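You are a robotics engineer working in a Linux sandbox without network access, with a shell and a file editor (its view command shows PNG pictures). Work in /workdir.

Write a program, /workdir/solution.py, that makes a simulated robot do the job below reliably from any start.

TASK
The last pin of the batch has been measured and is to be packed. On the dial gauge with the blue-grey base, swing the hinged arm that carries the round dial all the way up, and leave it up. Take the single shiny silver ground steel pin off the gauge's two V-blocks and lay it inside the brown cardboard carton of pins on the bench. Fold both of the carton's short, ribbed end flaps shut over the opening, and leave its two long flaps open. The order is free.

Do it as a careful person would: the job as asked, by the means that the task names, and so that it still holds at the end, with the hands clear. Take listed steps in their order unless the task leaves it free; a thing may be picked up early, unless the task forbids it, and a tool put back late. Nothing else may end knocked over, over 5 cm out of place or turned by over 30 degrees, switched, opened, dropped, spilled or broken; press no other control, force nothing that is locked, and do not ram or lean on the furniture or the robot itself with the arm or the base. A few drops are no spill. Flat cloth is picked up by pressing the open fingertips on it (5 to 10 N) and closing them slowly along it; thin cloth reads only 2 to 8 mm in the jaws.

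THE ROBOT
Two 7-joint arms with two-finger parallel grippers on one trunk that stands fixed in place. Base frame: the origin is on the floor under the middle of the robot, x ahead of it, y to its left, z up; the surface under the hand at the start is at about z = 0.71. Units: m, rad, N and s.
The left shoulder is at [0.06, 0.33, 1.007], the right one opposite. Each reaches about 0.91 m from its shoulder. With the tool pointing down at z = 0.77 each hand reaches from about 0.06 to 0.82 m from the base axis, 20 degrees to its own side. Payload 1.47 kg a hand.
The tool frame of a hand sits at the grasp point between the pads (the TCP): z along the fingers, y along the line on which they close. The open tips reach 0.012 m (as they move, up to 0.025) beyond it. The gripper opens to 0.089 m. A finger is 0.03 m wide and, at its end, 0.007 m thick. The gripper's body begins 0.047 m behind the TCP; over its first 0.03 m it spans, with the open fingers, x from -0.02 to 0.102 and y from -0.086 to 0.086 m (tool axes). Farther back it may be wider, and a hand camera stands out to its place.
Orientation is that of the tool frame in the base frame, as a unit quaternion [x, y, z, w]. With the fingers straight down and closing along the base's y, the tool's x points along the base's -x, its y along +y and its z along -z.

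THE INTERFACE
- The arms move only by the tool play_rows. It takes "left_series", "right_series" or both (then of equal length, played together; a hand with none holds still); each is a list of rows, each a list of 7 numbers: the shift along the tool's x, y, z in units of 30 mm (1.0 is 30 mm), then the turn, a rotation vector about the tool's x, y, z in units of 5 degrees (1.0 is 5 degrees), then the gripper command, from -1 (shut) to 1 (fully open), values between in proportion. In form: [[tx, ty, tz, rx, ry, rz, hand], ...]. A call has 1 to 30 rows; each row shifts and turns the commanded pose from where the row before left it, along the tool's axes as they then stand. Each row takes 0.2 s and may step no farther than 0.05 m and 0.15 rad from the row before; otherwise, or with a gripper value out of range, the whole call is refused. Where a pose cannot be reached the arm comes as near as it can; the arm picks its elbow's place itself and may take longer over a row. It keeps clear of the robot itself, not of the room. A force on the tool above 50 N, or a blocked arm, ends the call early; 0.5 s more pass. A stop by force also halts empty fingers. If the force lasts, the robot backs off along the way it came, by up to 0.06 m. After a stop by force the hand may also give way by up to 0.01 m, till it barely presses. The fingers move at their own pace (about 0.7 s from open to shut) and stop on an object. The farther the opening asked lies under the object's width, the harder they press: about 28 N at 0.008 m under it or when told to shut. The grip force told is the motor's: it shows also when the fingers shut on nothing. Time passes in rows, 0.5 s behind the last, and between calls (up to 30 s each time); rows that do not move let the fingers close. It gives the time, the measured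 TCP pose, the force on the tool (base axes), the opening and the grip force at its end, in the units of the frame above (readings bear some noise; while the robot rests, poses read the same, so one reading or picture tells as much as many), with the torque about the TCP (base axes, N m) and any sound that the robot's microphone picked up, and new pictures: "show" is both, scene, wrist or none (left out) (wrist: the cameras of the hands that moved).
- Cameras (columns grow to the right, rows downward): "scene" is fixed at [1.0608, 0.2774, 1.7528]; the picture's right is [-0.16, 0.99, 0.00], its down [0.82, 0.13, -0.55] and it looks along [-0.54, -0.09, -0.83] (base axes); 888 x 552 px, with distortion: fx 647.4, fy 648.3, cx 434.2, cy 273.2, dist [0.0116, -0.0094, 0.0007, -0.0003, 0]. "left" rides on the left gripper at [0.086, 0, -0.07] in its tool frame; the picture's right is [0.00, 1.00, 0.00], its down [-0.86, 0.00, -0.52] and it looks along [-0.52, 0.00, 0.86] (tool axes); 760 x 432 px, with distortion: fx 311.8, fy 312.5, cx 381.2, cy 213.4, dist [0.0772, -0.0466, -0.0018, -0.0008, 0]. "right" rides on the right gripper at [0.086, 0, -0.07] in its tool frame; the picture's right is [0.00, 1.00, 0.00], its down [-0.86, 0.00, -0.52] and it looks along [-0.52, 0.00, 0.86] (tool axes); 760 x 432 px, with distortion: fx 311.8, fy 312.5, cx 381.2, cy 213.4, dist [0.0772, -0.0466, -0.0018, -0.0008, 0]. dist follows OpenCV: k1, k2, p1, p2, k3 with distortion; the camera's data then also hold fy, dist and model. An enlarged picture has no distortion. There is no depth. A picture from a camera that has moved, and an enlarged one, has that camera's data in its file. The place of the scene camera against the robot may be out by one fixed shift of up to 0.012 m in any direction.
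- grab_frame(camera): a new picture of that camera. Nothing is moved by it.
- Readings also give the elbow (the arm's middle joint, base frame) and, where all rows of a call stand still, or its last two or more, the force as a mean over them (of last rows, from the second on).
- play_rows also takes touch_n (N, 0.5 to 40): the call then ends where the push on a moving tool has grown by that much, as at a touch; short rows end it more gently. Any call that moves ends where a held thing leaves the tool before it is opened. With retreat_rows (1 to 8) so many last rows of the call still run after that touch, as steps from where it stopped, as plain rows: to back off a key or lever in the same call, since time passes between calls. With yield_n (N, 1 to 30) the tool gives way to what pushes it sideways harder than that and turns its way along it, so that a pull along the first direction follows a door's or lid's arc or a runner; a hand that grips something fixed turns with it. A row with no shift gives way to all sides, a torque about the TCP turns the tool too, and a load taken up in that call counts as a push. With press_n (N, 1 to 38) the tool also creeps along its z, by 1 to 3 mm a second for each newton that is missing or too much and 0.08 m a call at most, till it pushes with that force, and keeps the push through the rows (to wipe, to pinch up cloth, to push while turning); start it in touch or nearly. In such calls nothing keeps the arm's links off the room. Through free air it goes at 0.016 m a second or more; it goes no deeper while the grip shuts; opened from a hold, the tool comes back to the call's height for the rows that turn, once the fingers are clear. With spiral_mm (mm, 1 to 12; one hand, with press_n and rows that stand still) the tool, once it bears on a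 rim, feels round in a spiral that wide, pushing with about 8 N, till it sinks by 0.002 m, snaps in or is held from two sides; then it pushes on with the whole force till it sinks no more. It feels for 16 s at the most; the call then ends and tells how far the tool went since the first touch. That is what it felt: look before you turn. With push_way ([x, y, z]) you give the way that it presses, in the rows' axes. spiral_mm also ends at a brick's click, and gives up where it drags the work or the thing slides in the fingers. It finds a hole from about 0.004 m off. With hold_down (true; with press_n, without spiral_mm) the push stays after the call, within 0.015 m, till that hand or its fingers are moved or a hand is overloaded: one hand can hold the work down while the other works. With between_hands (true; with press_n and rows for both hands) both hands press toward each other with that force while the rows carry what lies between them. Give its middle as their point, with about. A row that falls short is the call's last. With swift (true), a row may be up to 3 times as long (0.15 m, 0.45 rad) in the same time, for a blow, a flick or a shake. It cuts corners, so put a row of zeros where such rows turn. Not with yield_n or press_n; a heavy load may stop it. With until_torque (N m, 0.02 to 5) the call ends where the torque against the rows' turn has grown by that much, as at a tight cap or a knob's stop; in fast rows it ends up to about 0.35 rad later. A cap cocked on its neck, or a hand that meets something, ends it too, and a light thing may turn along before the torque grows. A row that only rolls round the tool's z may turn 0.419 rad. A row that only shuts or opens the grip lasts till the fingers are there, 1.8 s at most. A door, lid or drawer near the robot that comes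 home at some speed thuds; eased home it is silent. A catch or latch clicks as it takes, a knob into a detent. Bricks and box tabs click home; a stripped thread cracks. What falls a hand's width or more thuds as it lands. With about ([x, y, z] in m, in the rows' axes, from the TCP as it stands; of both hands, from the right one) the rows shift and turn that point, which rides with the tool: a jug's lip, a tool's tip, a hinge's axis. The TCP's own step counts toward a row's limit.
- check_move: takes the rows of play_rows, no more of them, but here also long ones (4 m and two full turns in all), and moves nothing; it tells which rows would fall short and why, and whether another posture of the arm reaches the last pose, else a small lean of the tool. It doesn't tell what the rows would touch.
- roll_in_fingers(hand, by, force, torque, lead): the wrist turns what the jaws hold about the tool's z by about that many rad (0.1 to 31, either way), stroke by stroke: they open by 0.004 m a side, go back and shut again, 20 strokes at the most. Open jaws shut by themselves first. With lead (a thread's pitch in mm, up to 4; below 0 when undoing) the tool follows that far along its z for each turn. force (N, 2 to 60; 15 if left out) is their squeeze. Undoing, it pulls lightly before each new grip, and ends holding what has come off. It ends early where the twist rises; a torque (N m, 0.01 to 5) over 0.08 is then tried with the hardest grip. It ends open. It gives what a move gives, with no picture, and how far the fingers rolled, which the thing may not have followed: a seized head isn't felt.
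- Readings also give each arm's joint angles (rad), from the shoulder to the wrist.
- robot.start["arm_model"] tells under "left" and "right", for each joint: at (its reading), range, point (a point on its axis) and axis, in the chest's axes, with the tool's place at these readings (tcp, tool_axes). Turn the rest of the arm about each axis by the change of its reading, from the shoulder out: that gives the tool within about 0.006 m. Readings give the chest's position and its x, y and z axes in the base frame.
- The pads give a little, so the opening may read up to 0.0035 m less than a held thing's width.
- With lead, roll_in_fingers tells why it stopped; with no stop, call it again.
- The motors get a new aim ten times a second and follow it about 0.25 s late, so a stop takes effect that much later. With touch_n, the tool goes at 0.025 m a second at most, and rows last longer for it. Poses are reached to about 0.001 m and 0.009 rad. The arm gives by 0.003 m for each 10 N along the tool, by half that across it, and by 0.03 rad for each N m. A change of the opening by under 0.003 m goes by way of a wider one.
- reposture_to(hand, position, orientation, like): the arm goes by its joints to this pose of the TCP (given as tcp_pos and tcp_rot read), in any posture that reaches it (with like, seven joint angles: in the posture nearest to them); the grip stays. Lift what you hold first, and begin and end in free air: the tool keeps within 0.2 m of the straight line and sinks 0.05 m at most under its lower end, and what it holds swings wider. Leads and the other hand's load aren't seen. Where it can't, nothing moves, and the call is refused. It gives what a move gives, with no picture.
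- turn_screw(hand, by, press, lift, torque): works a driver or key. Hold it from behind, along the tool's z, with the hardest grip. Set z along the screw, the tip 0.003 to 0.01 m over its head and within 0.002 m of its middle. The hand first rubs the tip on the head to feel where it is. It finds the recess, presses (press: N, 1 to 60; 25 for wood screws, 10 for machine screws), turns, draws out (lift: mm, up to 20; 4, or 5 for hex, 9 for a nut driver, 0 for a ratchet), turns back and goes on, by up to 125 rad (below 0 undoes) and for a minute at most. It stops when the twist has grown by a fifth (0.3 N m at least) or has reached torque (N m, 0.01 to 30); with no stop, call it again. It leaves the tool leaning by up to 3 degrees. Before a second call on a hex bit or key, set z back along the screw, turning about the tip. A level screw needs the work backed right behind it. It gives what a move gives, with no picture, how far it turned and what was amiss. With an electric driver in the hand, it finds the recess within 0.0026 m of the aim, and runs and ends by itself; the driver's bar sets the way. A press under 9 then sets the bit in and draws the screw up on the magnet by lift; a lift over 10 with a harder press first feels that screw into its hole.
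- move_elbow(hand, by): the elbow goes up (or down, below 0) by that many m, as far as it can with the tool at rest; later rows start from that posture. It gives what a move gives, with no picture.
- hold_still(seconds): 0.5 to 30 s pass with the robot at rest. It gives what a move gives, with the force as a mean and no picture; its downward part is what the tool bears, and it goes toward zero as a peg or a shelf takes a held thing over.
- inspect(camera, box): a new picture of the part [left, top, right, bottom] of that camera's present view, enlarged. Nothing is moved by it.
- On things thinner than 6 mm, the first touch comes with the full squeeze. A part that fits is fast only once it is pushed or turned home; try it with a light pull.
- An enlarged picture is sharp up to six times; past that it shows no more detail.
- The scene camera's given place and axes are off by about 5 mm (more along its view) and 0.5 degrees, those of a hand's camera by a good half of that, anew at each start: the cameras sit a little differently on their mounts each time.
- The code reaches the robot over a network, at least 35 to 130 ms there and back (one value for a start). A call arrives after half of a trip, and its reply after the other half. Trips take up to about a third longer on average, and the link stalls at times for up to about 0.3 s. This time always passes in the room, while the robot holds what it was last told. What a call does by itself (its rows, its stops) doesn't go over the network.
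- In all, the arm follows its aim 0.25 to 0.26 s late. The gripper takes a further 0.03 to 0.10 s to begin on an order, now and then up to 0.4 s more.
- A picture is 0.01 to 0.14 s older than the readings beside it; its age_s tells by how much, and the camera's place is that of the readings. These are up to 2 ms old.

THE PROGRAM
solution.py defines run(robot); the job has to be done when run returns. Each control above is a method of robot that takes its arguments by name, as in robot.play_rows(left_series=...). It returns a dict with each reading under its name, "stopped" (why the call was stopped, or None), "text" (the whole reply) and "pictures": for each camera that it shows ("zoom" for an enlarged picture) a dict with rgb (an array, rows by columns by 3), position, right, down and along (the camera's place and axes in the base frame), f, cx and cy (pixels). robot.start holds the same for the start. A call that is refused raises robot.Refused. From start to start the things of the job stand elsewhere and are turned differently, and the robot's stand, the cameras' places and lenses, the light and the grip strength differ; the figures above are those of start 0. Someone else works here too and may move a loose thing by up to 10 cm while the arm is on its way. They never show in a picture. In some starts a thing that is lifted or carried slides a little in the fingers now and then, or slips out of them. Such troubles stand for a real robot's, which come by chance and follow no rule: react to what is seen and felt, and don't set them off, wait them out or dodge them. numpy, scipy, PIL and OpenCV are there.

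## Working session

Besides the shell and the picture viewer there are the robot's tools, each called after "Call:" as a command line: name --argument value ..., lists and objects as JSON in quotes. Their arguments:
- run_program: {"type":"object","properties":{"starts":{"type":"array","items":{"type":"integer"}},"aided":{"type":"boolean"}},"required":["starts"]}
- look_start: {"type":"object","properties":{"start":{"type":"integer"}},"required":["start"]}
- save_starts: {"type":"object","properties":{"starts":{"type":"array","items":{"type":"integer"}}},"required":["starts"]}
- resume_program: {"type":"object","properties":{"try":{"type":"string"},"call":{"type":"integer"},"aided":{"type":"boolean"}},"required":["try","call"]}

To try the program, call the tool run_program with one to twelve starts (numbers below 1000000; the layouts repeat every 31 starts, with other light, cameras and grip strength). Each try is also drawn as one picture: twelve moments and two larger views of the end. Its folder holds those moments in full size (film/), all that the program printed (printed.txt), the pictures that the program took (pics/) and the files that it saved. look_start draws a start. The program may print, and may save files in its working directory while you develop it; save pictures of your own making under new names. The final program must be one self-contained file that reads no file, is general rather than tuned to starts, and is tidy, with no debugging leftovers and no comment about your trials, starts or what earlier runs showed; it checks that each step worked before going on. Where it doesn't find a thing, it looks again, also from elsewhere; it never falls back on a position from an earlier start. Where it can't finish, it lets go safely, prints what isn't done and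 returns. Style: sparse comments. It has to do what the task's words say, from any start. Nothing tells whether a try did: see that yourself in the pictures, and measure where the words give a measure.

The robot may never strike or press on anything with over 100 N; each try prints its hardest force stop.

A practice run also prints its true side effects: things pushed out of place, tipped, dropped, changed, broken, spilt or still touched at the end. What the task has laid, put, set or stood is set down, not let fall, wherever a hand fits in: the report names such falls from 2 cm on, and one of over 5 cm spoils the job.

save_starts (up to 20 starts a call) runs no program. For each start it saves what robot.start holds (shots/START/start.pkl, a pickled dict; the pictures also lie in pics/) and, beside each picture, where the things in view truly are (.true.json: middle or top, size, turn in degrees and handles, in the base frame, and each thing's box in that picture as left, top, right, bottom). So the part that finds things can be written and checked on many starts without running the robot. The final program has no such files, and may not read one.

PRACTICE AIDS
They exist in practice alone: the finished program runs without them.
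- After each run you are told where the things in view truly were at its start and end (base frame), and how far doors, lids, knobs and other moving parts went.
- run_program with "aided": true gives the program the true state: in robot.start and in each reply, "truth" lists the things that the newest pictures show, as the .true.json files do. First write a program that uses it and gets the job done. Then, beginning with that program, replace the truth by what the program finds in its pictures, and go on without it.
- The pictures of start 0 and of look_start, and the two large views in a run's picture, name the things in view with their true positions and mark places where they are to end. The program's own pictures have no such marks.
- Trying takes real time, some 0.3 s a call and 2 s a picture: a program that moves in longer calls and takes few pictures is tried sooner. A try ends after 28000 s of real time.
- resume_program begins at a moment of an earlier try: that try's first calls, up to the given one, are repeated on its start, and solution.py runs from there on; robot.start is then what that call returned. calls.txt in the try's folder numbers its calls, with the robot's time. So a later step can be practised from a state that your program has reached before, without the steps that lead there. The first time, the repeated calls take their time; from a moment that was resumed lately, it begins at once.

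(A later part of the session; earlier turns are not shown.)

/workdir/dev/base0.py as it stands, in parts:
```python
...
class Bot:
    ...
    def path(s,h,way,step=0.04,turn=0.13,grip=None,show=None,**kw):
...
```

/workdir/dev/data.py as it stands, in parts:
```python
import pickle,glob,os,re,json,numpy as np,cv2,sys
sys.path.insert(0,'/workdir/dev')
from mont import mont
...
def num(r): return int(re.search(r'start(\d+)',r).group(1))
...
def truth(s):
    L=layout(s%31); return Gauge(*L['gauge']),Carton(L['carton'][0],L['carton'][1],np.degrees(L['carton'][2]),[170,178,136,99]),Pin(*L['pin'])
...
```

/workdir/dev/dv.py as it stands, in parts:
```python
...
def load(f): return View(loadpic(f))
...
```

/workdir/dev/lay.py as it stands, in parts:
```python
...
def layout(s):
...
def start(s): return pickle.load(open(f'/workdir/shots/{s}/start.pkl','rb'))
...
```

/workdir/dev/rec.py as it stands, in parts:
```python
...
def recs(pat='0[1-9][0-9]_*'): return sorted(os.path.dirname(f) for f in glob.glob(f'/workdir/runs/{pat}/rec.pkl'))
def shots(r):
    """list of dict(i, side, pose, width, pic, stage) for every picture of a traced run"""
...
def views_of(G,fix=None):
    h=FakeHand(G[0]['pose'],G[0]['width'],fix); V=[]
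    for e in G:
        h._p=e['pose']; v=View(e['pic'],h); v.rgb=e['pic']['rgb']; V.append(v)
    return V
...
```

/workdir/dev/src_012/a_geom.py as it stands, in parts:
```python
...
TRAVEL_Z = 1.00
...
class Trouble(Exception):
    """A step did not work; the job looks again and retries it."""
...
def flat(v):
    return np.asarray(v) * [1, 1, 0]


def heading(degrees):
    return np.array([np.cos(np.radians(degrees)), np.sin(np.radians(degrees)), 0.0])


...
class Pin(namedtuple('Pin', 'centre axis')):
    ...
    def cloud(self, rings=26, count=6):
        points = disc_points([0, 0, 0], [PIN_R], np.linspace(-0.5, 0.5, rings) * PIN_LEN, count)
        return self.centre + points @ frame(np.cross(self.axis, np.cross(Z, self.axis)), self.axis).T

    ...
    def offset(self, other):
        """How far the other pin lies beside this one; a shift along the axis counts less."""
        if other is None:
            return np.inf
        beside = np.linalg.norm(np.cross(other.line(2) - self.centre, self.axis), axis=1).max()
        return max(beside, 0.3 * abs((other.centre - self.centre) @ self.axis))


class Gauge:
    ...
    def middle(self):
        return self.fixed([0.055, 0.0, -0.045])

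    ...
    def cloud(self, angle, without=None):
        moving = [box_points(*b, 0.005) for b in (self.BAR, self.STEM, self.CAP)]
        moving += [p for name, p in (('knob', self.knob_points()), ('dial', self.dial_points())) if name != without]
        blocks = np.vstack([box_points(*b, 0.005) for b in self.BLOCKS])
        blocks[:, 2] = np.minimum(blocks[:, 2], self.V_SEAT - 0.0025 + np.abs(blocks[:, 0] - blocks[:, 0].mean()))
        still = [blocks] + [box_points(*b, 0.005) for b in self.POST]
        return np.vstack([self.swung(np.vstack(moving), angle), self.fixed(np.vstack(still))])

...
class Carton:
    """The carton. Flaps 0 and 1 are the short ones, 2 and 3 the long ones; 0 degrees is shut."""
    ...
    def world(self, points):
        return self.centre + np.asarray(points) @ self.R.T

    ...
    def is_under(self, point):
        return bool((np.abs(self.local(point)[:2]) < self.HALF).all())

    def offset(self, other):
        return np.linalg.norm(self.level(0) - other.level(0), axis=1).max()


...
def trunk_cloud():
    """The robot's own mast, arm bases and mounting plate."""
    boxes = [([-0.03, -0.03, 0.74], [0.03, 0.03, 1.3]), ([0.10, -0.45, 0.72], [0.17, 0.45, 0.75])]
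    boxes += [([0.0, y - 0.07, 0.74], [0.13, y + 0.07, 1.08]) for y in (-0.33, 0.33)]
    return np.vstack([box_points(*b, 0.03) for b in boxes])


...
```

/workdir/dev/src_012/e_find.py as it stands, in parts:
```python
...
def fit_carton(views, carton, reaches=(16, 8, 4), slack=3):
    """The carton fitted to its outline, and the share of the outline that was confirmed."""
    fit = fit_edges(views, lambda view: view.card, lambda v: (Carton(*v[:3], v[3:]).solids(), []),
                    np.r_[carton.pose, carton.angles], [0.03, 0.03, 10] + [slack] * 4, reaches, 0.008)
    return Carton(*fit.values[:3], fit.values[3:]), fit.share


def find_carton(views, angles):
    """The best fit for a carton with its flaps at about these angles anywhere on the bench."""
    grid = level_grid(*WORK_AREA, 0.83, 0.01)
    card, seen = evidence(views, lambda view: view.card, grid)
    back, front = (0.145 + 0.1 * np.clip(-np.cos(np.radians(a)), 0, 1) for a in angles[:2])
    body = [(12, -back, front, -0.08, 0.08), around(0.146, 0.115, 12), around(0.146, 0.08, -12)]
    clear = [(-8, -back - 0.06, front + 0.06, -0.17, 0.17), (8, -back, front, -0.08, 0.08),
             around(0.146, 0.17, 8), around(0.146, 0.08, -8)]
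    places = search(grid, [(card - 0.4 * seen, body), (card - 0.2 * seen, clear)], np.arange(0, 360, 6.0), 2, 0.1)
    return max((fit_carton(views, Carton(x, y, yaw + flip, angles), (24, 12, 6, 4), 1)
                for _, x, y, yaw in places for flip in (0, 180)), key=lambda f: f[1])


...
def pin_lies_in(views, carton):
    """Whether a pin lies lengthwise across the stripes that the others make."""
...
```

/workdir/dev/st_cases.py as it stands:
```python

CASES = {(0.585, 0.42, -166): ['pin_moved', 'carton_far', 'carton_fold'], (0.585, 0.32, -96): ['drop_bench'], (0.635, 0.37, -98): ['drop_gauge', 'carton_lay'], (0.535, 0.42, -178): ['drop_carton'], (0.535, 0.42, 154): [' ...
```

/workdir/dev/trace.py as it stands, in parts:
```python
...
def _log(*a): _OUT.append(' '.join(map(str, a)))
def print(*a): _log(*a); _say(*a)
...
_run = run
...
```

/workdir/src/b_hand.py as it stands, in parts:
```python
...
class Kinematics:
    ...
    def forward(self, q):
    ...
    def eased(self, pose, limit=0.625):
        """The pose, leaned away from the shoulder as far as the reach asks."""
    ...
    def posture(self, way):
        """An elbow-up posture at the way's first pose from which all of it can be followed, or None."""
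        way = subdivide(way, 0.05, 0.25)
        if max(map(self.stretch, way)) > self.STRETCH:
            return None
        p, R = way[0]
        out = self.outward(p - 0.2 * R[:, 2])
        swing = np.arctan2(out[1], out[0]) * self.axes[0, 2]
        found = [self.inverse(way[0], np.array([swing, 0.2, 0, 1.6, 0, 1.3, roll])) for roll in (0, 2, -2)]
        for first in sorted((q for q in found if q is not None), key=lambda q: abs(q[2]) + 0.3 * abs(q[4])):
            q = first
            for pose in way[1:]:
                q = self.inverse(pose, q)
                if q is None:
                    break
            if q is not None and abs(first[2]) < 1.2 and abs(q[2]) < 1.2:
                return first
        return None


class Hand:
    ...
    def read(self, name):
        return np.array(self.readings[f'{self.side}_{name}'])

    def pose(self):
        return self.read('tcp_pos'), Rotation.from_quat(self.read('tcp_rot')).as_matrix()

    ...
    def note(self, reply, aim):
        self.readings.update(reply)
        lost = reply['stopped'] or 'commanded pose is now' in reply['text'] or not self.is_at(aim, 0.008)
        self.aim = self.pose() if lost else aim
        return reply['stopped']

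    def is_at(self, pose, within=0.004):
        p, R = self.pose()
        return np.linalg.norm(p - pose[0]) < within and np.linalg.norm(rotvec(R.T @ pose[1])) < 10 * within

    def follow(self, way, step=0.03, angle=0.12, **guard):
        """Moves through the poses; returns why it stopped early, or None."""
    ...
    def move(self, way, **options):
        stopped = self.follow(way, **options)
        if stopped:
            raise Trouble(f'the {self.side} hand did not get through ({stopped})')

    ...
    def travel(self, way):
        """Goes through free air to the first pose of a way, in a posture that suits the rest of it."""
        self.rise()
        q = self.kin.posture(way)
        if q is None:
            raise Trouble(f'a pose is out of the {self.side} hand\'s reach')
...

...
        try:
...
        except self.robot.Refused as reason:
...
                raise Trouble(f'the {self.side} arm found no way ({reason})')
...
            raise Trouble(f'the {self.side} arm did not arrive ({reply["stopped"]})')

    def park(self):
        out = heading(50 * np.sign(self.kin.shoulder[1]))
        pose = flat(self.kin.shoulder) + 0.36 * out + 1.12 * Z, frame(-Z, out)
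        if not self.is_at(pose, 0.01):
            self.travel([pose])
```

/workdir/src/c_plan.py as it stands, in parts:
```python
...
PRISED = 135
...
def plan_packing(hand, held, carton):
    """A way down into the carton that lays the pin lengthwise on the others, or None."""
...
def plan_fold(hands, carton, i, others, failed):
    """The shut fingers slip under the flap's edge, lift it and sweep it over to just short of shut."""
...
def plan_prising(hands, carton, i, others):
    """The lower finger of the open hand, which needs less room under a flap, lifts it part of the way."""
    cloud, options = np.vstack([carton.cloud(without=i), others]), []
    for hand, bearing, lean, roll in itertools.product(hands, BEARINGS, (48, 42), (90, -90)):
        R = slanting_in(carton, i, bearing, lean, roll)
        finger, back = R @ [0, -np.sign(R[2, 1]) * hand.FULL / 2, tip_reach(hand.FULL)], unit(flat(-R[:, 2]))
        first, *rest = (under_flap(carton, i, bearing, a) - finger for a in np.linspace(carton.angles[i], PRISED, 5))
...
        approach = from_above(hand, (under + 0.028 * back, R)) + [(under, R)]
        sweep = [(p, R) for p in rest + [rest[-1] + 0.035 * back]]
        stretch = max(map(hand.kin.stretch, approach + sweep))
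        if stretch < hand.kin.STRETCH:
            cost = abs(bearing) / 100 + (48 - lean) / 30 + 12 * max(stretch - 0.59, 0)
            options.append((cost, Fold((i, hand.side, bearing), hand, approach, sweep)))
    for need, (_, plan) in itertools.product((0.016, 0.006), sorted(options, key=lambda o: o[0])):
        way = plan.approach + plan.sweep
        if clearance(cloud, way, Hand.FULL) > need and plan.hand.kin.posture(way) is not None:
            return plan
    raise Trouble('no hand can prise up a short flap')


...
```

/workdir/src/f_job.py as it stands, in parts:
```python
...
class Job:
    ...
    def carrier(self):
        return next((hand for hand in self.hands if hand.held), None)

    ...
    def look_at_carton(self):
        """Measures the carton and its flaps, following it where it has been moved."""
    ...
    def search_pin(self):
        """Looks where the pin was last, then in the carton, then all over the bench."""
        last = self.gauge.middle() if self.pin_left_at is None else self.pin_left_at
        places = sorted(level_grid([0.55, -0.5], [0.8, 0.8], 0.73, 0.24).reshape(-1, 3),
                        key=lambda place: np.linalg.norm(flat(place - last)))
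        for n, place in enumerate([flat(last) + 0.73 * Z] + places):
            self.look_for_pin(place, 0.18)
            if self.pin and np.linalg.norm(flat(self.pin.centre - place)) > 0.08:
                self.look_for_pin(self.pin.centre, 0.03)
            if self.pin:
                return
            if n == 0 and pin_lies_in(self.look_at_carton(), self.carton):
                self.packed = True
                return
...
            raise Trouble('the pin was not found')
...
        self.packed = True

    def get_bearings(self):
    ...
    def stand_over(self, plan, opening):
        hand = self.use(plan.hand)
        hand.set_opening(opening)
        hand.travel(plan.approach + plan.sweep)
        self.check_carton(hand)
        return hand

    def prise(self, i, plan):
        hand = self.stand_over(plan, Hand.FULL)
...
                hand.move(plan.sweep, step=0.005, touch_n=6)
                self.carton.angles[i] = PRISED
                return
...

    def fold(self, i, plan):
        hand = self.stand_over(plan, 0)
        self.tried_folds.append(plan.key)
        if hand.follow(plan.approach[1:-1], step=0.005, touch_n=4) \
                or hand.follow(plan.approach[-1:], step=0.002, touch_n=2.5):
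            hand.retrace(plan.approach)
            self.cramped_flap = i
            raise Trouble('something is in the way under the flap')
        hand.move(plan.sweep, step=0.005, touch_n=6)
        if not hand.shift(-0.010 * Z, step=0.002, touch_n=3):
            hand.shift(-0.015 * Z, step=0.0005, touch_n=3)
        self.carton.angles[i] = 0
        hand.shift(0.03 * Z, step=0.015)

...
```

Call:
resume_program --try "013_start145" --call 45

```text
start 145: the program ran to its end; ended at 113 s after 5 calls; force stops 0; side effects: ground pin is still touched; picture: runs/014_start145/film.png
truly, at the start (base frame, m): comparator arm middle [0.818, 0.47, 0.833], turned to -0.0 degrees (shut 0.0, open 100.0); ground steel pin middle [0.766, 0.447, 0.738], turned -100.0 degrees; pin carton top [0.649, -0.167, 0.714], turned -77.0 degrees; pin carton outer short flap middle [0.605, 0.024, 0.826], turned to 170.2 degrees (shut 0.0, open 140.0); pin carton inner short flap middle [0.693, -0.358, 0.819], turned to 178.2 degrees (shut 0.0, open 140.0); pin carton taped flap middle [0.534, -0.194, 0.852], turned to 136.2 degrees (shut 0.0, open 140.0); oil tin middle [0.62, 0.72, 0.745], turned -90.0 degrees
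truly, at the end (base frame, m): comparator arm middle [0.68, 0.47, 0.867], turned to 100.0 degrees (shut 0.0, open 100.0); ground steel pin middle [0.592, -0.115, 1.1], turned 16.0 degrees; pin carton top [0.649, -0.167, 0.714], turned -77.0 degrees; pin carton outer short flap middle [0.605, 0.024, 0.826], turned to 170.2 degrees (shut 0.0, open 140.0); pin carton inner short flap middle [0.693, -0.358, 0.819], turned to 178.2 degrees (shut 0.0, open 140.0); pin carton taped flap middle [0.534, -0.194, 0.852], turned to 136.2 degrees (shut 0.0, open 140.0); pin carton plain flap middle [0.739, -0.146, 0.866], turned to 99.0 degrees (shut 0.0, open 140.0); pin carton middle [0.649, -0.167, 0.765], turned -77.0 degrees; unground steel pin middle [0.628, -0.108, 0.73], turned 17.0 degrees; unground steel pin middle [0.626, -0.096, 0.73], turned 17.0 degrees; unground steel pin middle [0.626, -0.083, 0.73], turned 17.0 degrees; unground steel pin middle [0.635, -0.119, 0.73], turned 17.0 degrees; unground steel pin middle [0.62, -0.072, 0.73], turned 17.0 degrees; unground steel pin middle [0.635, -0.132, 0.73], turned 17.0 degrees; unground steel pin middle [0.618, -0.06, 0.73], turned 17.0 degrees; unground steel pin middle [0.638, -0.144, 0.73], turned 17.0 degrees
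truly, parts that move: comparator arm turns from 0 (shut) to 100 (open) degrees: -0 at the start, -0 to 100 on the way, 100 at the end; pin carton outer short flap turns from 0 (shut) to 140 (open) degrees: 170.2 at the start, 170.2 to 170.2 on the way, 170.2 at the end; pin carton inner short flap turns from 0 (shut) to 140 (open) degrees: 178.2 at the start, 178.2 to 178.2 on the way, 178.2 at the end; pin carton taped flap turns from 0 (shut) to 140 (open) degrees: 136.2 at the start, 136.2 to 136.2 on the way, 136.2 at the end; pin carton plain flap turns from 0 (shut) to 140 (open) degrees: 99 at the start, 99 to 99 on the way, 99 at the end; driving dog screw turns from 0 (shut) to 450 (open) degrees: 0 at the start, 0 to 0 on the way, 0 at the end; black drawer slides from 0 (shut) to 300 (open) mm: 148 at the start, 148 to 148 on the way, 148 at the end
[ 0.7062  0.4775  0.0801  1.101  -0.248   1.196   1.0677]
like refused it found no way there; nothing moved
nolike refused it found no way there; nothing moved
mid ok [0.305, 0.637, 0.054, 0.97, -0.138, 1.262, -0.375] 110.6
then ok [0.73, 0.478, 0.044, 1.1, -0.225, 1.192, 1.051] 113.0
home refused it found no way there; nothing moved
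```

```bash
cd /workdir; grep -n "is_under" src/*.py; python3 - <<'E'
p='/workdir/src/b_hand.py'; s=open(p).read()
old=s[s.index("        p, R = way[0]\n        try:\n            reply = self.robot.reposture_to"):s.index("    def park(self):")]
new='''        self.reposture(way[0], q)

    def reposture(self, pose, q, splits=2):
        """A move that is refused is made in halves."""
        try:
            reply = self.robot.reposture_to(hand=self.side, position=pose[0].tolist(), like=q.tolist(),
                                            orientation=Rotation.from_matrix(pose[1]).as_quat().tolist())
        except self.robot.Refused as reason:
            if not splits:
                raise Trouble(f'the {self.side} arm found no way ({reason})')
            half = (self.read('joint angles') + q) / 2
            p, R = self.kin.forward(half)[:2]
            self.reposture((flat(p) + max(p[2], TRAVEL_Z) * Z, R), half, splits - 1)
            return self.reposture(pose, q, splits - 1)
        if self.note(reply, pose) or not self.is_at(pose, 0.008):
            raise Trouble(f'the {self.side} arm did not arrive ({reply["stopped"]})')

'''
s=s.replace(old,new); open(p,'w').write(s)

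p='/workdir/src/c_plan.py'; s=open(p).read()
s=s.replace("under = first - 0.011 * Z","under = first - 0.009 * Z"); open(p,'w').write(s)

p='/workdir/src/f_job.py'; s=open(p).read()
old=s[s.index("    def prise(self, i, plan):"):s.index("    def fold(self, i, plan):")]
new='''    def prise(self, i, plan):
        hand = self.stand_over(plan, Hand.FULL)
        (beside, R), (under, _) = plan.approach[-2:]
        hand.move(plan.approach[1:-2], step=0.005, touch_n=4)
        for rise in (0, 0.004 * Z, -0.004 * Z):
            if not hand.follow([(beside + rise, R), (under + rise, R)], step=0.002, touch_n=2.5):
                hand.move(plan.sweep, step=0.005, touch_n=6)
                self.carton.angles[i] = PRISED
                return
            hand.move([(flat(beside) + (hand.aim[0][2] + 0.003) * Z, R)], step=0.005)
        raise Trouble('there is no room for a finger under the flap')

'''
s=s.replace(old,new)
s=s.replace('''            if n == 0 and pin_lies_in(self.look_at_carton(), self.carton):
                self.packed = True
                return
        raise Trouble('the pin was not found')
''','''            if n == 0 and pin_lies_in(self.look_at_carton(), self.carton):
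                self.packed = True
                return
        if not self.carton.is_under(last):
            raise Trouble('the pin was not found')
        print('The pin left the fingers over the carton and is nowhere on the bench: it lies among the others.')
        self.packed = True
''')
open(p,'w').write(s)
E
cat > dev/st_rec.py <<'E'

def _stage(robot):
    """Staged troubles, chosen by the layout's pin position (so that several cases run in one batch)."""
    T = {t['name']: t for t in robot.start['truth']}
    case = CASES[round(T['comparator arm']['pivot'][0], 3), round(T['comparator arm']['pivot'][1], 3), round(T['ground steel pin']['yaw'])]
    print('case', case)
    done = set()
    def once(name):
        if name in case and name not in done:
            done.add(name); _log('>>> staged', name); return True
    def nudge(job, dx, dy, dyaw):
        job.carton = Carton(*job.carton.pose + [dx, dy, dyaw], job.carton.angles)
    def drop(hand):
        for g in (0.0, -1.0):
            hand.readings.update(robot.play_rows(**{hand.side + '_series': [[0, 0, 0, 0, 0, 0, g]]}))
    pick, lay, fold, views = Job.pick, Job.lay_in_carton, Job.fold, Job.carton_views
    def pick2(self):
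        if once('pin_moved'):
            self.pin = Pin(self.pin.centre + 0.02 * self.pin.axis + 0.012 * np.cross(Z, self.pin.axis), self.pin.axis)
        pick(self)
        hand = self.carrier()
        if once('drop_gauge'):
            hand.move([(flat(hand.aim[0]) + 0.88 * Z, hand.aim[1])], step=0.01, touch_n=4); drop(hand); raise Trouble('staged slip')
        if once('drop_bench'):
            p = flat(0.6 * self.gauge.middle() + 0.4 * self.carton.centre) + 0.04 * X + Z
            hand.travel([hand.kin.eased((p, hand.aim[1]))]); drop(hand); raise Trouble('staged slip')
        if once('carton_far'): nudge(self, 0.05, 0.085, 12)
    def lay2(self, hand, way):
        if once('drop_carton'):
            drop(hand); raise Trouble('staged slip')
        if once('carton_lay'):
            nudge(self, 0.0, 0.05, 0); way = plan_packing(hand, hand.held, self.carton)
        if once('slide'):
            for g in (-0.715, -1.0):
                hand.readings.update(robot.play_rows(**{hand.side + '_series': [[0, 0, 0, 0, 0, 0, g]]}))
        lay(self, hand, way)
    def fold2(self, i, plan):
        if once('carton_fold'):
            nudge(self, -0.03, 0.02, 0)
            plan = plan_fold(self.hands, self.carton, i, np.vstack([self.gauge.cloud(self.arm_angle), trunk_cloud()]), [])
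        fold(self, i, plan)
    Job.pick, Job.lay_in_carton, Job.fold = pick2, lay2, fold2
    _run(robot)
E
python3 - <<'E'
import sys; sys.path.insert(0,'/workdir/dev')
from lay import *
cases={0:['pin_moved','carton_far','carton_fold'],3:['drop_bench'],7:['drop_gauge','carton_lay'],8:['drop_carton'],6:['drop_bench'],25:['drop_gauge']}
o={}
for s,c in cases.items():
    T=layout(s)['T']; o[round(T['comparator arm']['pivot'][0],3),round(T['comparator arm']['pivot'][1],3),round(T['ground steel pin']['yaw'])]=c
open('/workdir/dev/st_cases.py','w').write('\nCASES = '+repr(o)+'\n'); print(o)
E
sh dev/build.sh trace.py st_rec.py st_cases.py
```

```text
src/a_geom.py:236:    def is_under(self, point):
{(0.585, 0.42, -166): ['pin_moved', 'carton_far', 'carton_fold'], (0.585, 0.32, -96): ['drop_bench'], (0.635, 0.37, -98): ['drop_gauge', 'carton_lay'], (0.535, 0.42, -178): ['drop_carton'], (0.535, 0.42, 154): ['drop_bench'], (0.585, 0.42, 96): ['drop_gauge']}
```

Call:
run_program --starts '[0,3,7,8,6,25]' --aided true

```text
start 0: the program ran to its end; ended at 305 s after 137 calls; force stops 0; side effects: none; picture: runs/015_start0/film.png
truly, at the start (base frame, m): comparator arm middle [0.668, 0.42, 0.833], turned to -0.0 degrees (shut 0.0, open 100.0); ground steel pin middle [0.659, 0.486, 0.738], turned -166.0 degrees; pin carton top [0.463, -0.218, 0.714], turned -87.0 degrees; pin carton outer short flap middle [0.451, -0.023, 0.826], turned to 170.2 degrees (shut 0.0, open 140.0); pin carton inner short flap middle [0.475, -0.414, 0.819], turned to 178.2 degrees (shut 0.0, open 140.0); pin carton taped flap middle [0.346, -0.225, 0.852], turned to 136.2 degrees (shut 0.0, open 140.0); pin carton plain flap middle [0.555, -0.212, 0.866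], turned to 99.0 degrees (shut 0.0, open 140.0); degreaser spray bottle trigger middle [0.45, 0.771, 0.89], turned to -0.0 degrees (shut 0.0, open 20.0); pin carton middle [0.463, -0.218, 0.765], turned -87.0 degrees; unground steel pin middle [0.45, -0.12, 0.73], turned 7.0 degrees; unground steel pin middle [0.452, -0.144, 0.73], turned 7.0 degrees; unground steel pin middle [0.451, -0.107, 0.73], turned 7.0 degrees; unground steel pin middle [0.454, -0.132, 0.73], turned 7.0 degrees; unground steel pin middle [0.449, -0.094, 0.73], turned 7.0 degrees; unground steel pin middle [0.453, -0.157, 0.73], turned 7.0 degrees; unground steel pin middle [0.457, -0.169, 0.73], turned 7.0 degrees
truly, at the end (base frame, m): comparator arm middle [0.53, 0.42, 0.867], turned to 100.0 degrees (shut 0.0, open 100.0); ground steel pin middle [0.462, -0.214, 0.742], turned 93.0 degrees; pin carton outer short flap middle [0.457, -0.126, 0.818], turned to -0.0 degrees (shut 0.0, open 140.0); pin carton inner short flap middle [0.468, -0.31, 0.818], turned to -0.0 degrees (shut 0.0, open 140.0); degreaser spray bottle trigger middle [0.45, 0.771, 0.89], turned to -0.0 degrees (shut 0.0, open 20.0); comparator needle middle [0.524, 0.412, 0.878], turned to -135.0 degrees (shut -140.0, open 140.0); degreaser spray bottle middle [0.46, 0.8, 0.822], turned 70.0 degrees; comparator plunger middle [0.589, 0.42, 0.879], slid to -0.0 (shut 0.0, open 0.005); oil tin middle [0.47, 0.67, 0.745], turned -90.0 degrees
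truly, parts that move: comparator arm turns from 0 (shut) to 100 (open) degrees: -0 at the start, -0 to 100 on the way, 100 at the end; pin carton outer short flap turns from 0 (shut) to 140 (open) degrees: 170.2 at the start, -0 to 170.3 on the way, -0 at the end; pin carton inner short flap turns from 0 (shut) to 140 (open) degrees: 178.2 at the start, -0 to 178.6 on the way, -0 at the end; pin carton taped flap turns from 0 (shut) to 140 (open) degrees: 136.2 at the start, 136.2 to 137 on the way, 137 at the end; pin carton plain flap turns from 0 (shut) to 140 (open) degrees: 99 at the start, 99 to 99.2 on the way, 99.2 at the end; degreaser spray bottle trigger turns from 0 (shut) to 20 (open) degrees: -0 at the start, -0 to -0 on the way, -0 at the end; driving dog screw turns from 0 (shut) to 450 (open) degrees: 0 at the start, 0 to 0 on the way, 0 at the end; comparator plunger slides from 0 (shut) to 5 (open) mm: -0 at the start, -0 to -0 on the way, -0 at the end
case ['pin_moved', 'carton_far', 'carton_fold']
Trouble: the pin is not where it was.
Trouble: the carton is not where it was.
Done: arm up, pin packed, short flaps shut.

start 3: the program ran to its end; ended at 316 s after 134 calls; force stops 0; side effects: none; picture: runs/015_start3/film.png
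truly, at the start (base frame, m): comparator arm middle [0.668, 0.32, 0.833], turned to -0.0 degrees (shut 0.0, open 100.0); ground steel pin middle [0.628, 0.354, 0.738], turned -96.0 degrees; pin carton top [0.546, -0.145, 0.714], turned -87.0 degrees; pin carton outer short flap middle [0.537, 0.05, 0.826], turned to 170.2 degrees (shut 0.0, open 140.0); pin carton inner short flap middle [0.555, -0.341, 0.819], turned to 178.2 degrees (shut 0.0, open 140.0); pin carton taped flap middle [0.428, -0.15, 0.852], turned to 136.2 degrees (shut 0.0, open 140.0); degreaser spray bottle trigger middle [0.45, 0.671, 0.89], turned to -0.0 degrees (shut 0.0, open 20.0); pin carton plain flap middle [0.638, -0.141, 0.866], turned to 99.0 degrees (shut 0.0, open 140.0); degreaser spray bottle middle [0.46, 0.7, 0.822], turned 70.0 degrees; pin carton middle [0.546, -0.145, 0.765], turned -87.0 degrees; unground steel pin middle [0.541, -0.158, 0.73], turned 7.0 degrees; unground steel pin middle [0.541, -0.145, 0.73], turned 7.0 degrees; unground steel pin middle [0.539, -0.133, 0.73], turned 7.0 degrees; unground steel pin middle [0.539, -0.121, 0.73], turned 7.0 degrees; unground steel pin middle [0.539, -0.108, 0.73], turned 7.0 degrees; unground steel pin middle [0.541, -0.096, 0.73], turned 7.0 degrees
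truly, at the end (base frame, m): comparator arm middle [0.53, 0.32, 0.867], turned to 100.0 degrees (shut 0.0, open 100.0); ground steel pin middle [0.544, -0.125, 0.742], turned 93.0 degrees; pin carton outer short flap middle [0.542, -0.053, 0.818], turned to -0.0 degrees (shut 0.0, open 140.0); pin carton inner short flap middle [0.55, -0.237, 0.818], turned to -0.0 degrees (shut 0.0, open 140.0); degreaser spray bottle trigger middle [0.45, 0.671, 0.89], turned to -0.0 degrees (shut 0.0, open 20.0); degreaser spray bottle middle [0.46, 0.7, 0.822], turned 70.0 degrees; oil tin middle [0.47, 0.57, 0.745], turned -90.0 degrees; comparator needle middle [0.524, 0.312, 0.878], turned to -135.0 degrees (shut -140.0, open 140.0)
truly, parts that move: comparator arm turns from 0 (shut) to 100 (open) degrees: -0 at the start, -0 to 100 on the way, 100 at the end; pin carton outer short flap turns from 0 (shut) to 140 (open) degrees: 170.2 at the start, -0 to 170.3 on the way, -0 at the end; pin carton inner short flap turns from 0 (shut) to 140 (open) degrees: 178.2 at the start, -0 to 178.6 on the way, -0 at the end; pin carton taped flap turns from 0 (shut) to 140 (open) degrees: 136.2 at the start, 136.2 to 136.9 on the way, 136.9 at the end; degreaser spray bottle trigger turns from 0 (shut) to 20 (open) degrees: -0 at the start, -0 to -0 on the way, -0 at the end; pin carton plain flap turns from 0 (shut) to 140 (open) degrees: 99 at the start, 99 to 99.2 on the way, 99.2 at the end; driving dog screw turns from 0 (shut) to 450 (open) degrees: 0 at the start, 0 to 0 on the way, 0 at the end; comparator plunger slides from 0 (shut) to 5 (open) mm: -0 at the start, -0 to -0 on the way, -0 at the end
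case ['drop_bench']
Trouble: staged slip.
Done: arm up, pin packed, short flaps shut.

start 7: the program ran to its end; ended at 307 s after 131 calls; force stops 0; side effects: none; picture: runs/015_start7/film.png
truly, at the start (base frame, m): comparator arm middle [0.718, 0.37, 0.833], turned to -0.0 degrees (shut 0.0, open 100.0); ground steel pin middle [0.673, 0.339, 0.738], turned -98.0 degrees; pin carton top [0.558, -0.169, 0.714], turned -102.0 degrees; pin carton outer short flap middle [0.599, 0.022, 0.826], turned to 170.2 degrees (shut 0.0, open 140.0); pin carton inner short flap middle [0.516, -0.361, 0.819], turned to 178.2 degrees (shut 0.0, open 140.0); pin carton taped flap middle [0.443, -0.144, 0.852], turned to 136.2 degrees (shut 0.0, open 140.0); degreaser spray bottle trigger middle [0.5, 0.721, 0.89], turned to -0.0 degrees (shut 0.0, open 20.0); degreaser spray bottle middle [0.51, 0.75, 0.822], turned 70.0 degrees; pin carton plain flap middle [0.648, -0.189, 0.866], turned to 99.0 degrees (shut 0.0, open 140.0); oil tin middle [0.52, 0.62, 0.745], turned -90.0 degrees; pin carton middle [0.558, -0.169, 0.765], turned -102.0 degrees; unground steel pin middle [0.554, -0.156, 0.73], turned -8.0 degrees; unground steel pin middle [0.558, -0.144, 0.73], turned -8.0 degrees; unground steel pin middle [0.561, -0.132, 0.73], turned -8.0 degrees; unground steel pin middle [0.553, -0.168, 0.73], turned -8.0 degrees; unground steel pin middle [0.564, -0.107, 0.73], turned -8.0 degrees
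truly, at the end (base frame, m): comparator arm middle [0.58, 0.37, 0.867], turned to 100.0 degrees (shut 0.0, open 100.0); ground steel pin middle [0.559, -0.119, 0.742], turned -102.0 degrees; pin carton outer short flap middle [0.578, -0.079, 0.818], turned to -0.0 degrees (shut 0.0, open 140.0); pin carton inner short flap middle [0.538, -0.26, 0.818], turned to -0.0 degrees (shut 0.0, open 140.0); degreaser spray bottle trigger middle [0.5, 0.721, 0.89], turned to -0.0 degrees (shut 0.0, open 20.0); degreaser spray bottle middle [0.51, 0.75, 0.822], turned 70.0 degrees; comparator needle middle [0.574, 0.362, 0.878], turned to -135.0 degrees (shut -140.0, open 140.0); oil tin middle [0.52, 0.62, 0.745], turned -90.0 degrees
truly, parts that move: comparator arm turns from 0 (shut) to 100 (open) degrees: -0 at the start, -0 to 100 on the way, 100 at the end; pin carton outer short flap turns from 0 (shut) to 140 (open) degrees: 170.2 at the start, -0 to 170.3 on the way, -0 at the end; pin carton inner short flap turns from 0 (shut) to 140 (open) degrees: 178.2 at the start, -0 to 178.6 on the way, -0 at the end; pin carton taped flap turns from 0 (shut) to 140 (open) degrees: 136.2 at the start, 136.2 to 136.9 on the way, 136.9 at the end; degreaser spray bottle trigger turns from 0 (shut) to 20 (open) degrees: -0 at the start, -0 to -0 on the way, -0 at the end; pin carton plain flap turns from 0 (shut) to 140 (open) degrees: 99 at the start, 99 to 99.2 on the way, 99.2 at the end; comparator plunger slides from 0 (shut) to 5 (open) mm: -0 at the start, -0 to -0 on the way, -0 at the end; driving dog screw turns from 0 (shut) to 450 (open) degrees: 0 at the start, 0 to 0 on the way, 0 at the end
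case ['drop_gauge', 'carton_lay']
Trouble: staged slip.
Done: arm up, pin packed, short flaps shut.

start 8: the program ran to its end; ended at 405 s after 190 calls; force stops 0; side effects: ground pin was dropped, not set down; ground steel pin was let fall 36 cm into its place; picture: runs/015_start8/film.png
truly, at the start (base frame, m): comparator arm middle [0.618, 0.42, 0.833], turned to -0.0 degrees (shut 0.0, open 100.0); ground steel pin middle [0.59, 0.501, 0.738], turned -178.0 degrees; pin carton top [0.465, -0.197, 0.714], turned -90.0 degrees; pin carton outer short flap middle [0.465, -0.001, 0.826], turned to 170.2 degrees (shut 0.0, open 140.0); pin carton inner short flap middle [0.465, -0.393, 0.819], turned to 178.2 degrees (shut 0.0, open 140.0); degreaser spray bottle trigger middle [0.4, 0.771, 0.89], turned to -0.0 degrees (shut 0.0, open 20.0); pin carton taped flap middle [0.347, -0.197, 0.852], turned to 136.2 degrees (shut 0.0, open 140.0); pin carton plain flap middle [0.557, -0.197, 0.866], turned to 99.0 degrees (shut 0.0, open 140.0); degreaser spray bottle middle [0.41, 0.8, 0.822], turned 70.0 degrees; oil tin middle [0.42, 0.67, 0.745], turned -90.0 degrees; pin carton middle [0.465, -0.197, 0.765], turned -90.0 degrees; unground steel pin middle [0.458, -0.135, 0.73], turned 4.0 degrees; unground steel pin middle [0.459, -0.123, 0.73], turned 4.0 degrees; unground steel pin middle [0.461, -0.11, 0.73], turned 4.0 degrees; unground steel pin middle [0.458, -0.098, 0.73], turned 4.0 degrees; unground steel pin middle [0.462, -0.147, 0.73], turned 4.0 degrees
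truly, at the end (base frame, m): comparator arm middle [0.48, 0.42, 0.867], turned to 100.0 degrees (shut 0.0, open 100.0); pin carton outer short flap middle [0.465, -0.104, 0.818], turned to -0.0 degrees (shut 0.0, open 140.0); pin carton inner short flap middle [0.465, -0.289, 0.818], turned to -0.0 degrees (shut 0.0, open 140.0); degreaser spray bottle trigger middle [0.4, 0.771, 0.89], turned to -0.0 degrees (shut 0.0, open 20.0); comparator needle middle [0.474, 0.412, 0.878], turned to -135.0 degrees (shut -140.0, open 140.0); comparator plunger middle [0.539, 0.42, 0.879], slid to -0.0 (shut 0.0, open 0.005); degreaser spray bottle middle [0.41, 0.8, 0.822], turned 70.0 degrees; oil tin middle [0.42, 0.67, 0.745], turned -90.0 degrees
truly, parts that move: comparator arm turns from 0 (shut) to 100 (open) degrees: -0 at the start, -0 to 100 on the way, 100 at the end; pin carton outer short flap turns from 0 (shut) to 140 (open) degrees: 170.2 at the start, -0 to 170.2 on the way, -0 at the end; pin carton inner short flap turns from 0 (shut) to 140 (open) degrees: 178.2 at the start, -0 to 178.6 on the way, -0 at the end; degreaser spray bottle trigger turns from 0 (shut) to 20 (open) degrees: -0 at the start, -0 to -0 on the way, -0 at the end; pin carton taped flap turns from 0 (shut) to 140 (open) degrees: 136.2 at the start, 136.2 to 136.9 on the way, 136.9 at the end; pin carton plain flap turns from 0 (shut) to 140 (open) degrees: 99 at the start, 99 to 99.2 on the way, 99.2 at the end; driving dog screw turns from 0 (shut) to 450 (open) degrees: 0 at the start, 0 to 0 on the way, 0 at the end; supplies drawer slides from 0 (shut) to 300 (open) mm: 0 at the start, 0 to 0 on the way, 0 at the end
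case ['drop_carton']
Trouble: staged slip.
The pin left the fingers over the carton and is nowhere on the bench: it lies among the others.
Done: arm up, pin packed, short flaps shut.

start 6: the program ran to its end; ended at 292 s after 130 calls; force stops 0; side effects: none; picture: runs/015_start6/film.png
truly, at the start (base frame, m): comparator arm middle [0.618, 0.42, 0.833], turned to -0.0 degrees (shut 0.0, open 100.0); ground steel pin middle [0.613, 0.438, 0.738], turned 154.0 degrees; pin carton top [0.43, -0.067, 0.714], turned 92.0 degrees; pin carton outer short flap middle [0.438, -0.263, 0.826], turned to 170.2 degrees (shut 0.0, open 140.0); pin carton inner short flap middle [0.422, 0.129, 0.819], turned to 178.2 degrees (shut 0.0, open 140.0); pin carton taped flap middle [0.548, -0.062, 0.852], turned to 136.2 degrees (shut 0.0, open 140.0); pin carton plain flap middle [0.338, -0.071, 0.866], turned to 99.0 degrees (shut 0.0, open 140.0); pin carton middle [0.43, -0.067, 0.765], turned 92.0 degrees; unground steel pin middle [0.435, -0.054, 0.73], turned -174.0 degrees; unground steel pin middle [0.435, -0.067, 0.73], turned -174.0 degrees; unground steel pin middle [0.437, -0.079, 0.73], turned -174.0 degrees; unground steel pin middle [0.437, -0.091, 0.73], turned -174.0 degrees; unground steel pin middle [0.437, -0.104, 0.73], turned -174.0 degrees; unground steel pin middle [0.435, -0.117, 0.73], turned -174.0 degrees; unground steel pin middle [0.434, -0.036, 0.72], turned -174.0 degrees; unground steel pin middle [0.434, -0.048, 0.72], turned -174.0 degrees
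truly, at the end (base frame, m): comparator arm middle [0.48, 0.42, 0.867], turned to 100.0 degrees (shut 0.0, open 100.0); ground steel pin middle [0.43, -0.067, 0.742], turned 92.0 degrees; pin carton outer short flap middle [0.434, -0.159, 0.818], turned to -0.0 degrees (shut 0.0, open 140.0); pin carton inner short flap middle [0.426, 0.025, 0.818], turned to -0.0 degrees (shut 0.0, open 140.0); degreaser spray bottle trigger middle [0.4, 0.771, 0.89], turned to -0.0 degrees (shut 0.0, open 20.0); comparator needle middle [0.474, 0.412, 0.878], turned to -135.0 degrees (shut -140.0, open 140.0); comparator plunger middle [0.539, 0.42, 0.879], slid to -0.0 (shut 0.0, open 0.005); degreaser spray bottle middle [0.41, 0.8, 0.822], turned 70.0 degrees; oil tin middle [0.42, 0.67, 0.745], turned -90.0 degrees
truly, parts that move: comparator arm turns from 0 (shut) to 100 (open) degrees: -0 at the start, -0 to 100 on the way, 100 at the end; pin carton outer short flap turns from 0 (shut) to 140 (open) degrees: 170.2 at the start, -0 to 170.3 on the way, -0 at the end; pin carton inner short flap turns from 0 (shut) to 140 (open) degrees: 178.2 at the start, -0 to 178.6 on the way, -0 at the end; pin carton taped flap turns from 0 (shut) to 140 (open) degrees: 136.2 at the start, 136.2 to 137 on the way, 137 at the end; pin carton plain flap turns from 0 (shut) to 140 (open) degrees: 99 at the start, 99 to 99.2 on the way, 99.2 at the end; degreaser spray bottle trigger turns from 0 (shut) to 20 (open) degrees: -0 at the start, -0 to -0 on the way, -0 at the end; comparator plunger slides from 0 (shut) to 5 (open) mm: -0 at the start, -0 to -0 on the way, -0 at the end; driving dog screw turns from 0 (shut) to 450 (open) degrees: 0 at the start, 0 to 0 on the way, 0 at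 the end
case ['drop_bench']
Trouble: staged slip.
Done: arm up, pin packed, short flaps shut.

start 25: the program ran to its end; ended at 319 s after 132 calls; force stops 0; side effects: none; picture: runs/015_start25/film.png
truly, at the start (base frame, m): comparator arm middle [0.668, 0.42, 0.833], turned to -0.0 degrees (shut 0.0, open 100.0); ground steel pin middle [0.62, 0.402, 0.738], turned 96.0 degrees; pin carton top [0.514, -0.233, 0.714], turned 72.0 degrees; pin carton outer short flap middle [0.454, -0.419, 0.826], turned to 170.2 degrees (shut 0.0, open 140.0); pin carton inner short flap middle [0.574, -0.046, 0.819], turned to 178.2 degrees (shut 0.0, open 140.0); pin carton plain flap middle [0.426, -0.205, 0.866], turned to 99.0 degrees (shut 0.0, open 140.0); pin carton taped flap middle [0.626, -0.269, 0.852], turned to 136.2 degrees (shut 0.0, open 140.0); pin carton middle [0.514, -0.233, 0.765], turned 72.0 degrees; unground steel pin middle [0.519, -0.235, 0.73], turned 166.0 degrees; unground steel pin middle [0.517, -0.247, 0.73], turned 166.0 degrees; unground steel pin middle [0.523, -0.223, 0.73], turned 166.0 degrees; unground steel pin middle [0.512, -0.258, 0.73], turned 166.0 degrees; unground steel pin middle [0.507, -0.27, 0.73], turned 166.0 degrees; unground steel pin middle [0.502, -0.281, 0.73], turned 166.0 degrees; unground steel pin middle [0.501, -0.294, 0.73], turned 166.0 degrees; unground steel pin middle [0.497, -0.306, 0.73], turned 166.0 degrees
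truly, at the end (base frame, m): comparator arm middle [0.53, 0.42, 0.867], turned to 100.0 degrees (shut 0.0, open 100.0); ground steel pin middle [0.53, -0.188, 0.739], turned -107.0 degrees; pin carton outer short flap middle [0.486, -0.321, 0.818], turned to -0.0 degrees (shut 0.0, open 140.0); pin carton inner short flap middle [0.542, -0.145, 0.818], turned to -0.0 degrees (shut 0.0, open 140.0); degreaser spray bottle trigger middle [0.45, 0.771, 0.89], turned to -0.0 degrees (shut 0.0, open 20.0); comparator needle middle [0.524, 0.412, 0.878], turned to -135.0 degrees (shut -140.0, open 140.0); degreaser spray bottle middle [0.46, 0.8, 0.822], turned 70.0 degrees; comparator plunger middle [0.589, 0.42, 0.879], slid to -0.0 (shut 0.0, open 0.005); oil tin middle [0.47, 0.67, 0.745], turned -90.0 degrees
truly, parts that move: comparator arm turns from 0 (shut) to 100 (open) degrees: -0 at the start, -0 to 100 on the way, 100 at the end; pin carton outer short flap turns from 0 (shut) to 140 (open) degrees: 170.2 at the start, -0 to 170.3 on the way, -0 at the end; pin carton inner short flap turns from 0 (shut) to 140 (open) degrees: 178.2 at the start, -0 to 178.6 on the way, -0 at the end; pin carton plain flap turns from 0 (shut) to 140 (open) degrees: 99 at the start, 99 to 99.2 on the way, 99.2 at the end; pin carton taped flap turns from 0 (shut) to 140 (open) degrees: 136.2 at the start, 136.2 to 137 on the way, 137 at the end; degreaser spray bottle trigger turns from 0 (shut) to 20 (open) degrees: -0 at the start, -0 to -0 on the way, -0 at the end; driving dog screw turns from 0 (shut) to 450 (open) degrees: 0 at the start, 0 to 0 on the way, 0 at the end; comparator plunger slides from 0 (shut) to 5 (open) mm: -0 at the start, -0 to -0 on the way,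 -0 at the end
case ['drop_gauge']
Trouble: staged slip.
Done: arm up, pin packed, short flaps shut.
```

```bash
cd /workdir
for s in 7 8 3 25; do echo == $s; grep -vE "flap_angle|fit_gauge" runs/015_start$s/out.txt | cut -c1-170 | sed -n '/>>>/,/pin_lies_in -> True/p' | head -42; done
```

```text
== 7
>>> staged drop_gauge
! @47 t114.8 None ['heard: thud'] at [0.6721, 0.2906, 0.8827] w 0.0446
Trouble: staged slip.
back_off @48
search_pin @52
  find_pin -> Pin([0.6645 0.29   0.738 ] yaw 82.2 tilt 0.0)
pick @59
  plan_grasp -> Grasp(left w0.034 strokes 0 held [ 0.   -0.    0.02] score 0.0166)
  check_pin -> (Pin([0.6641 0.2907 0.738 ] yaw 82.2 tilt 0.0), 0.907)
look_at_carton @68
  read_carton -> (Carton([  0.5584  -0.1682 257.9485] [172. 176. 136.  99.]), 0.864)
>>> staged carton_lay
check_carton -> (Carton([  0.5679  -0.1206 258.1287] [172. 176. 136.  99.]), 0.606)
lower @72
  ! @75 t174.1 stopped in row 8 (left hand): the force on the tool changed by as much as was asked; the c [] at [0.5591, -0.1183, 0.7627] w 0.0122
look_at_carton @78
    find_carton -> (Carton([  0.5566  -0.1707 257.8516] [173. 177. 135. 100.]), 0.892)
  read_carton -> (Carton([  0.5566  -0.1707 257.8516] [173. 177. 135. 100.]), 0.892)
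pin_lies_in -> True
== 8
>>> staged drop_carton
! @41 t97.5 None ['heard: thud'] at [0.4401, -0.1695, 1.12] w 0.0445
Trouble: staged slip.
back_off @42
search_pin @44
  find_pin -> None
  look_at_carton @51
    read_carton -> (Carton([  0.4604  -0.1962 269.7881] [175. 177. 134. 100.]), 0.822)
  pin_lies_in -> False
  find_pin -> None
  find_pin -> None
  find_pin -> None
  find_pin -> Pin([ 0.5553 -0.341   0.716 ] yaw -0.3 tilt 0.0)
  find_pin -> None
  find_pin -> None
  find_pin -> None
  find_pin -> None
  find_pin -> None
  find_pin -> None
  find_pin -> None
  find_pin -> None
  find_pin -> Pin([0.8796 0.6797 0.716 ] yaw 92.7 tilt 0.0)
  find_pin -> None
The pin left the fingers over the carton and is nowhere on the bench: it lies among the others.
plan_fold -> Fold(0, 'left', 0)
fold @143
  check_carton -> (Carton([  0.469   -0.1957 270.3386] [169. 177. 138.  97.]), 0.867)
  ! @154 t325.7 stopped in row 16 (left hand): the force on the tool changed by as much as was asked; the  [] at [0.4609, -0.1253, 0.8434] w 0.0
look_at_carton @155
  read_carton -> (Carton([  0.4611  -0.1956 269.9765] [  0. 178. 135. 100.]), 0.899)
plan_fold -> Fold(1, 'right', 0)
fold @161
  check_carton -> (Carton([  0.4661  -0.1972 269.5564] [  0. 175. 133.  99.]), 0.892)
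  ! @172 t376.4 stopped in row 18 (right hand): the force on the tool changed by as much as was asked; the [] at [0.4614, -0.2653, 0.8438] w 0.0
look_at_carton @173
  read_carton -> (Carton([  0.4551  -0.1974 269.755 ] [ -0.  -0. 131. 102.]), 0.959)
look_at_gauge @179
withdraw @187
  back_off @187
Done: arm up, pin packed, short flaps shut.
time [404.6] cpu 61
== 3
>>> staged drop_bench
! @48 t109.6 None ['heard: thud'] at [0.6416, 0.1325, 0.9999] w 0.0443
Trouble: staged slip.
back_off @49
search_pin @51
  find_pin -> Pin([0.6398 0.1235 0.716 ] yaw 84.2 tilt 0.0)
pick @58
  plan_grasp -> Grasp(left w0.034 strokes 1 held [-0.024 -0.     0.02 ] score 0.0120)
  check_pin -> (Pin([0.6403 0.1228 0.716 ] yaw 84.2 tilt 0.0), 0.882)
look_at_carton @71
    find_carton -> (Carton([  0.5458  -0.1445 273.1462] [172. 175. 138.  99.]), 0.742)
  read_carton -> (Carton([  0.5458  -0.1445 273.1462] [172. 175. 138.  99.]), 0.742)
check_carton -> (Carton([  0.5442  -0.1436 272.6288] [172. 175. 137.  99.]), 0.956)
lower @75
  ! @78 t180.8 stopped in row 9 (left hand): the force on the tool changed by as much as was asked; the c [] at [0.5457, -0.148, 0.7616] w 0.0121
look_at_carton @81
    find_carton -> (Carton([  0.5461  -0.1483 272.9879] [173. 175. 138. 100.]), 0.734)
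  read_carton -> (Carton([  0.5461  -0.1483 272.9879] [173. 175. 138. 100.]), 0.734)
pin_lies_in -> True
== 25
>>> staged drop_gauge
! @48 t117.2 None ['heard: thud'] at [0.626, 0.3359, 0.8811] w 0.0444
Trouble: staged slip.
back_off @49
search_pin @53
  find_pin -> Pin([0.6294 0.3475 0.738 ] yaw 85.2 tilt 0.0)
pick @60
  plan_grasp -> Grasp(left w0.034 strokes 0 held [0.012 0.    0.02 ] score 0.0158)
  check_pin -> (Pin([0.6295 0.3475 0.738 ] yaw 85.2 tilt -0.0), 0.926)
look_at_carton @69
  read_carton -> (Carton([  0.5148  -0.2345 431.8748] [170. 176. 134.  99.]), 0.916)
check_carton -> (Carton([  0.5153  -0.2325 431.9048] [170. 173. 136.  99.]), 0.835)
lower @73
  ! @76 t176.2 stopped in row 10 (left hand): the force on the tool changed by as much as was asked; the  [] at [0.5342, -0.1761, 0.7628] w 0.0122
look_at_carton @79
  read_carton -> (Carton([  0.5144  -0.2313 431.9448] [171. 177. 135.  99.]), 0.930)
pin_lies_in -> True
```

```bash
cd /workdir; nproc; cat > dev/tchk.py <<'E'
from rec import *
from multiprocessing import Pool
def cases(r):
    txt=open(r+'/out.txt').read(); s=num(r); g,c,pin=truth(s); out=[]
    st,REC=pickle.load(open(r+'/rec.pkl','rb'))
    S=shots(r); folded=[]
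    for e in S:
        if e['side']=='scene': continue
        nxt=REC[e['i']+1] if e['i']+1<len(REC) else None
        if nxt and nxt[0]=='play_rows' and nxt[1].get('touch_n')==4 and e['pose'][0][2]<1.03 and np.linalg.norm(flat(e['pose'][0]-c.centre))<.4:
            cc=Carton(*c.pose,c.angles)
            if e['stage'][1]=='fold' and len([o for o in out if o[2]=='fold'])>=1: cc.angles[0]=0
            out.append((e,cc,e['stage'][1] if e['stage'][1] in('fold','prise') else 'lay'))
    return out
def old(v,c):
    f,share=fit_carton([v],c); return share<.45 or f.offset(c)>.016, share
def new(v,c):
    return carton_has_moved(v,c),0
def job(r):
    rng=np.random.default_rng(num(r)); res=[]
    for e,c,kind in cases(r):
        v=views_of([e])[0]
        base=Carton(*c.pose+rng.normal(0,[.002,.002,.3]),c.angles+rng.normal(0,1.5,4)*(c.angles>0))
        res.append((kind,0,0,*old(v,base),new(v,base)[0],r))
        for k in range(6):
            d=rng.uniform(.02,.1); a=rng.choice([0,180])+rng.normal(0,12) if k<4 else rng.uniform(0,360)
            m=Carton(*base.pose+np.r_[(d*heading(a+c.pose[2]))[:2],0],base.angles)
            res.append((kind,d,a,*old(v,m),new(v,m)[0],r))
    return res
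if __name__=='__main__':
    R=[r for r in recs('01[23]_*') if num(r)%31!=10 and num(r)!=145]
    res=sum(Pool(4).map(job,R),[])
    for kind in('lay','fold'):
        A=[x for x in res if x[0]==kind and x[1]==0]; B=[x for x in res if x[0]==kind and x[1]>0]
        print(kind,'still',len(A),'alarms old',sum(x[3] for x in A),'new',sum(x[5] for x in A),'shares',np.sort([x[4] for x in A])[:8].round(2))
        print(kind,'moved',len(B),'missed old',sum(not x[3] for x in B),'new',sum(not x[5] for x in B),[(round(x[1],3),round(x[4],2)) for x in B if not x[5]][:12])
E
python3 - <<'E'
p='/workdir/src/e_find.py'; s=open(p).read()
s=s.replace('''def find_carton(views, angles):''','''def carton_has_moved(view, known):
    """The long edges alone still fit after a shift along them, so places farther along are tried too."""
    carton, share = fit_carton([view], known)
    if share < 0.45 or carton.offset(known) > 0.016:
        return True
    starts = [Carton(*known.world([along, 0, 0])[:2], known.pose[2], known.angles) for along in (-0.08, -0.04, 0.04, 0.08)]
    fits = (fit_carton([view], start, (24, 12, 6, 4)) for start in starts)
    return share < 0.85 and any(s > share + 0.1 and c.offset(known) > 0.016 for c, s in fits)


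def find_carton(views, angles):''')
open(p,'w').write(s)
E
cd dev; time OMP_NUM_THREADS=1 python3 tchk.py
```

```text
2
lay still 20 alarms old 0 new 0 shares [0.75 0.78 0.85 0.86 0.86 0.87 0.88 0.89]
lay moved 120 missed old 23 new 0 []
fold still 40 alarms old 0 new 0 shares [0.71 0.8  0.8  0.81 0.83 0.83 0.83 0.85]
fold moved 240 missed old 19 new 2 [(0.02, np.float64(0.93)), (0.021, np.float64(0.8))]
real	1m12.878s
user	2m2.581s
sys	0m0.815s
```

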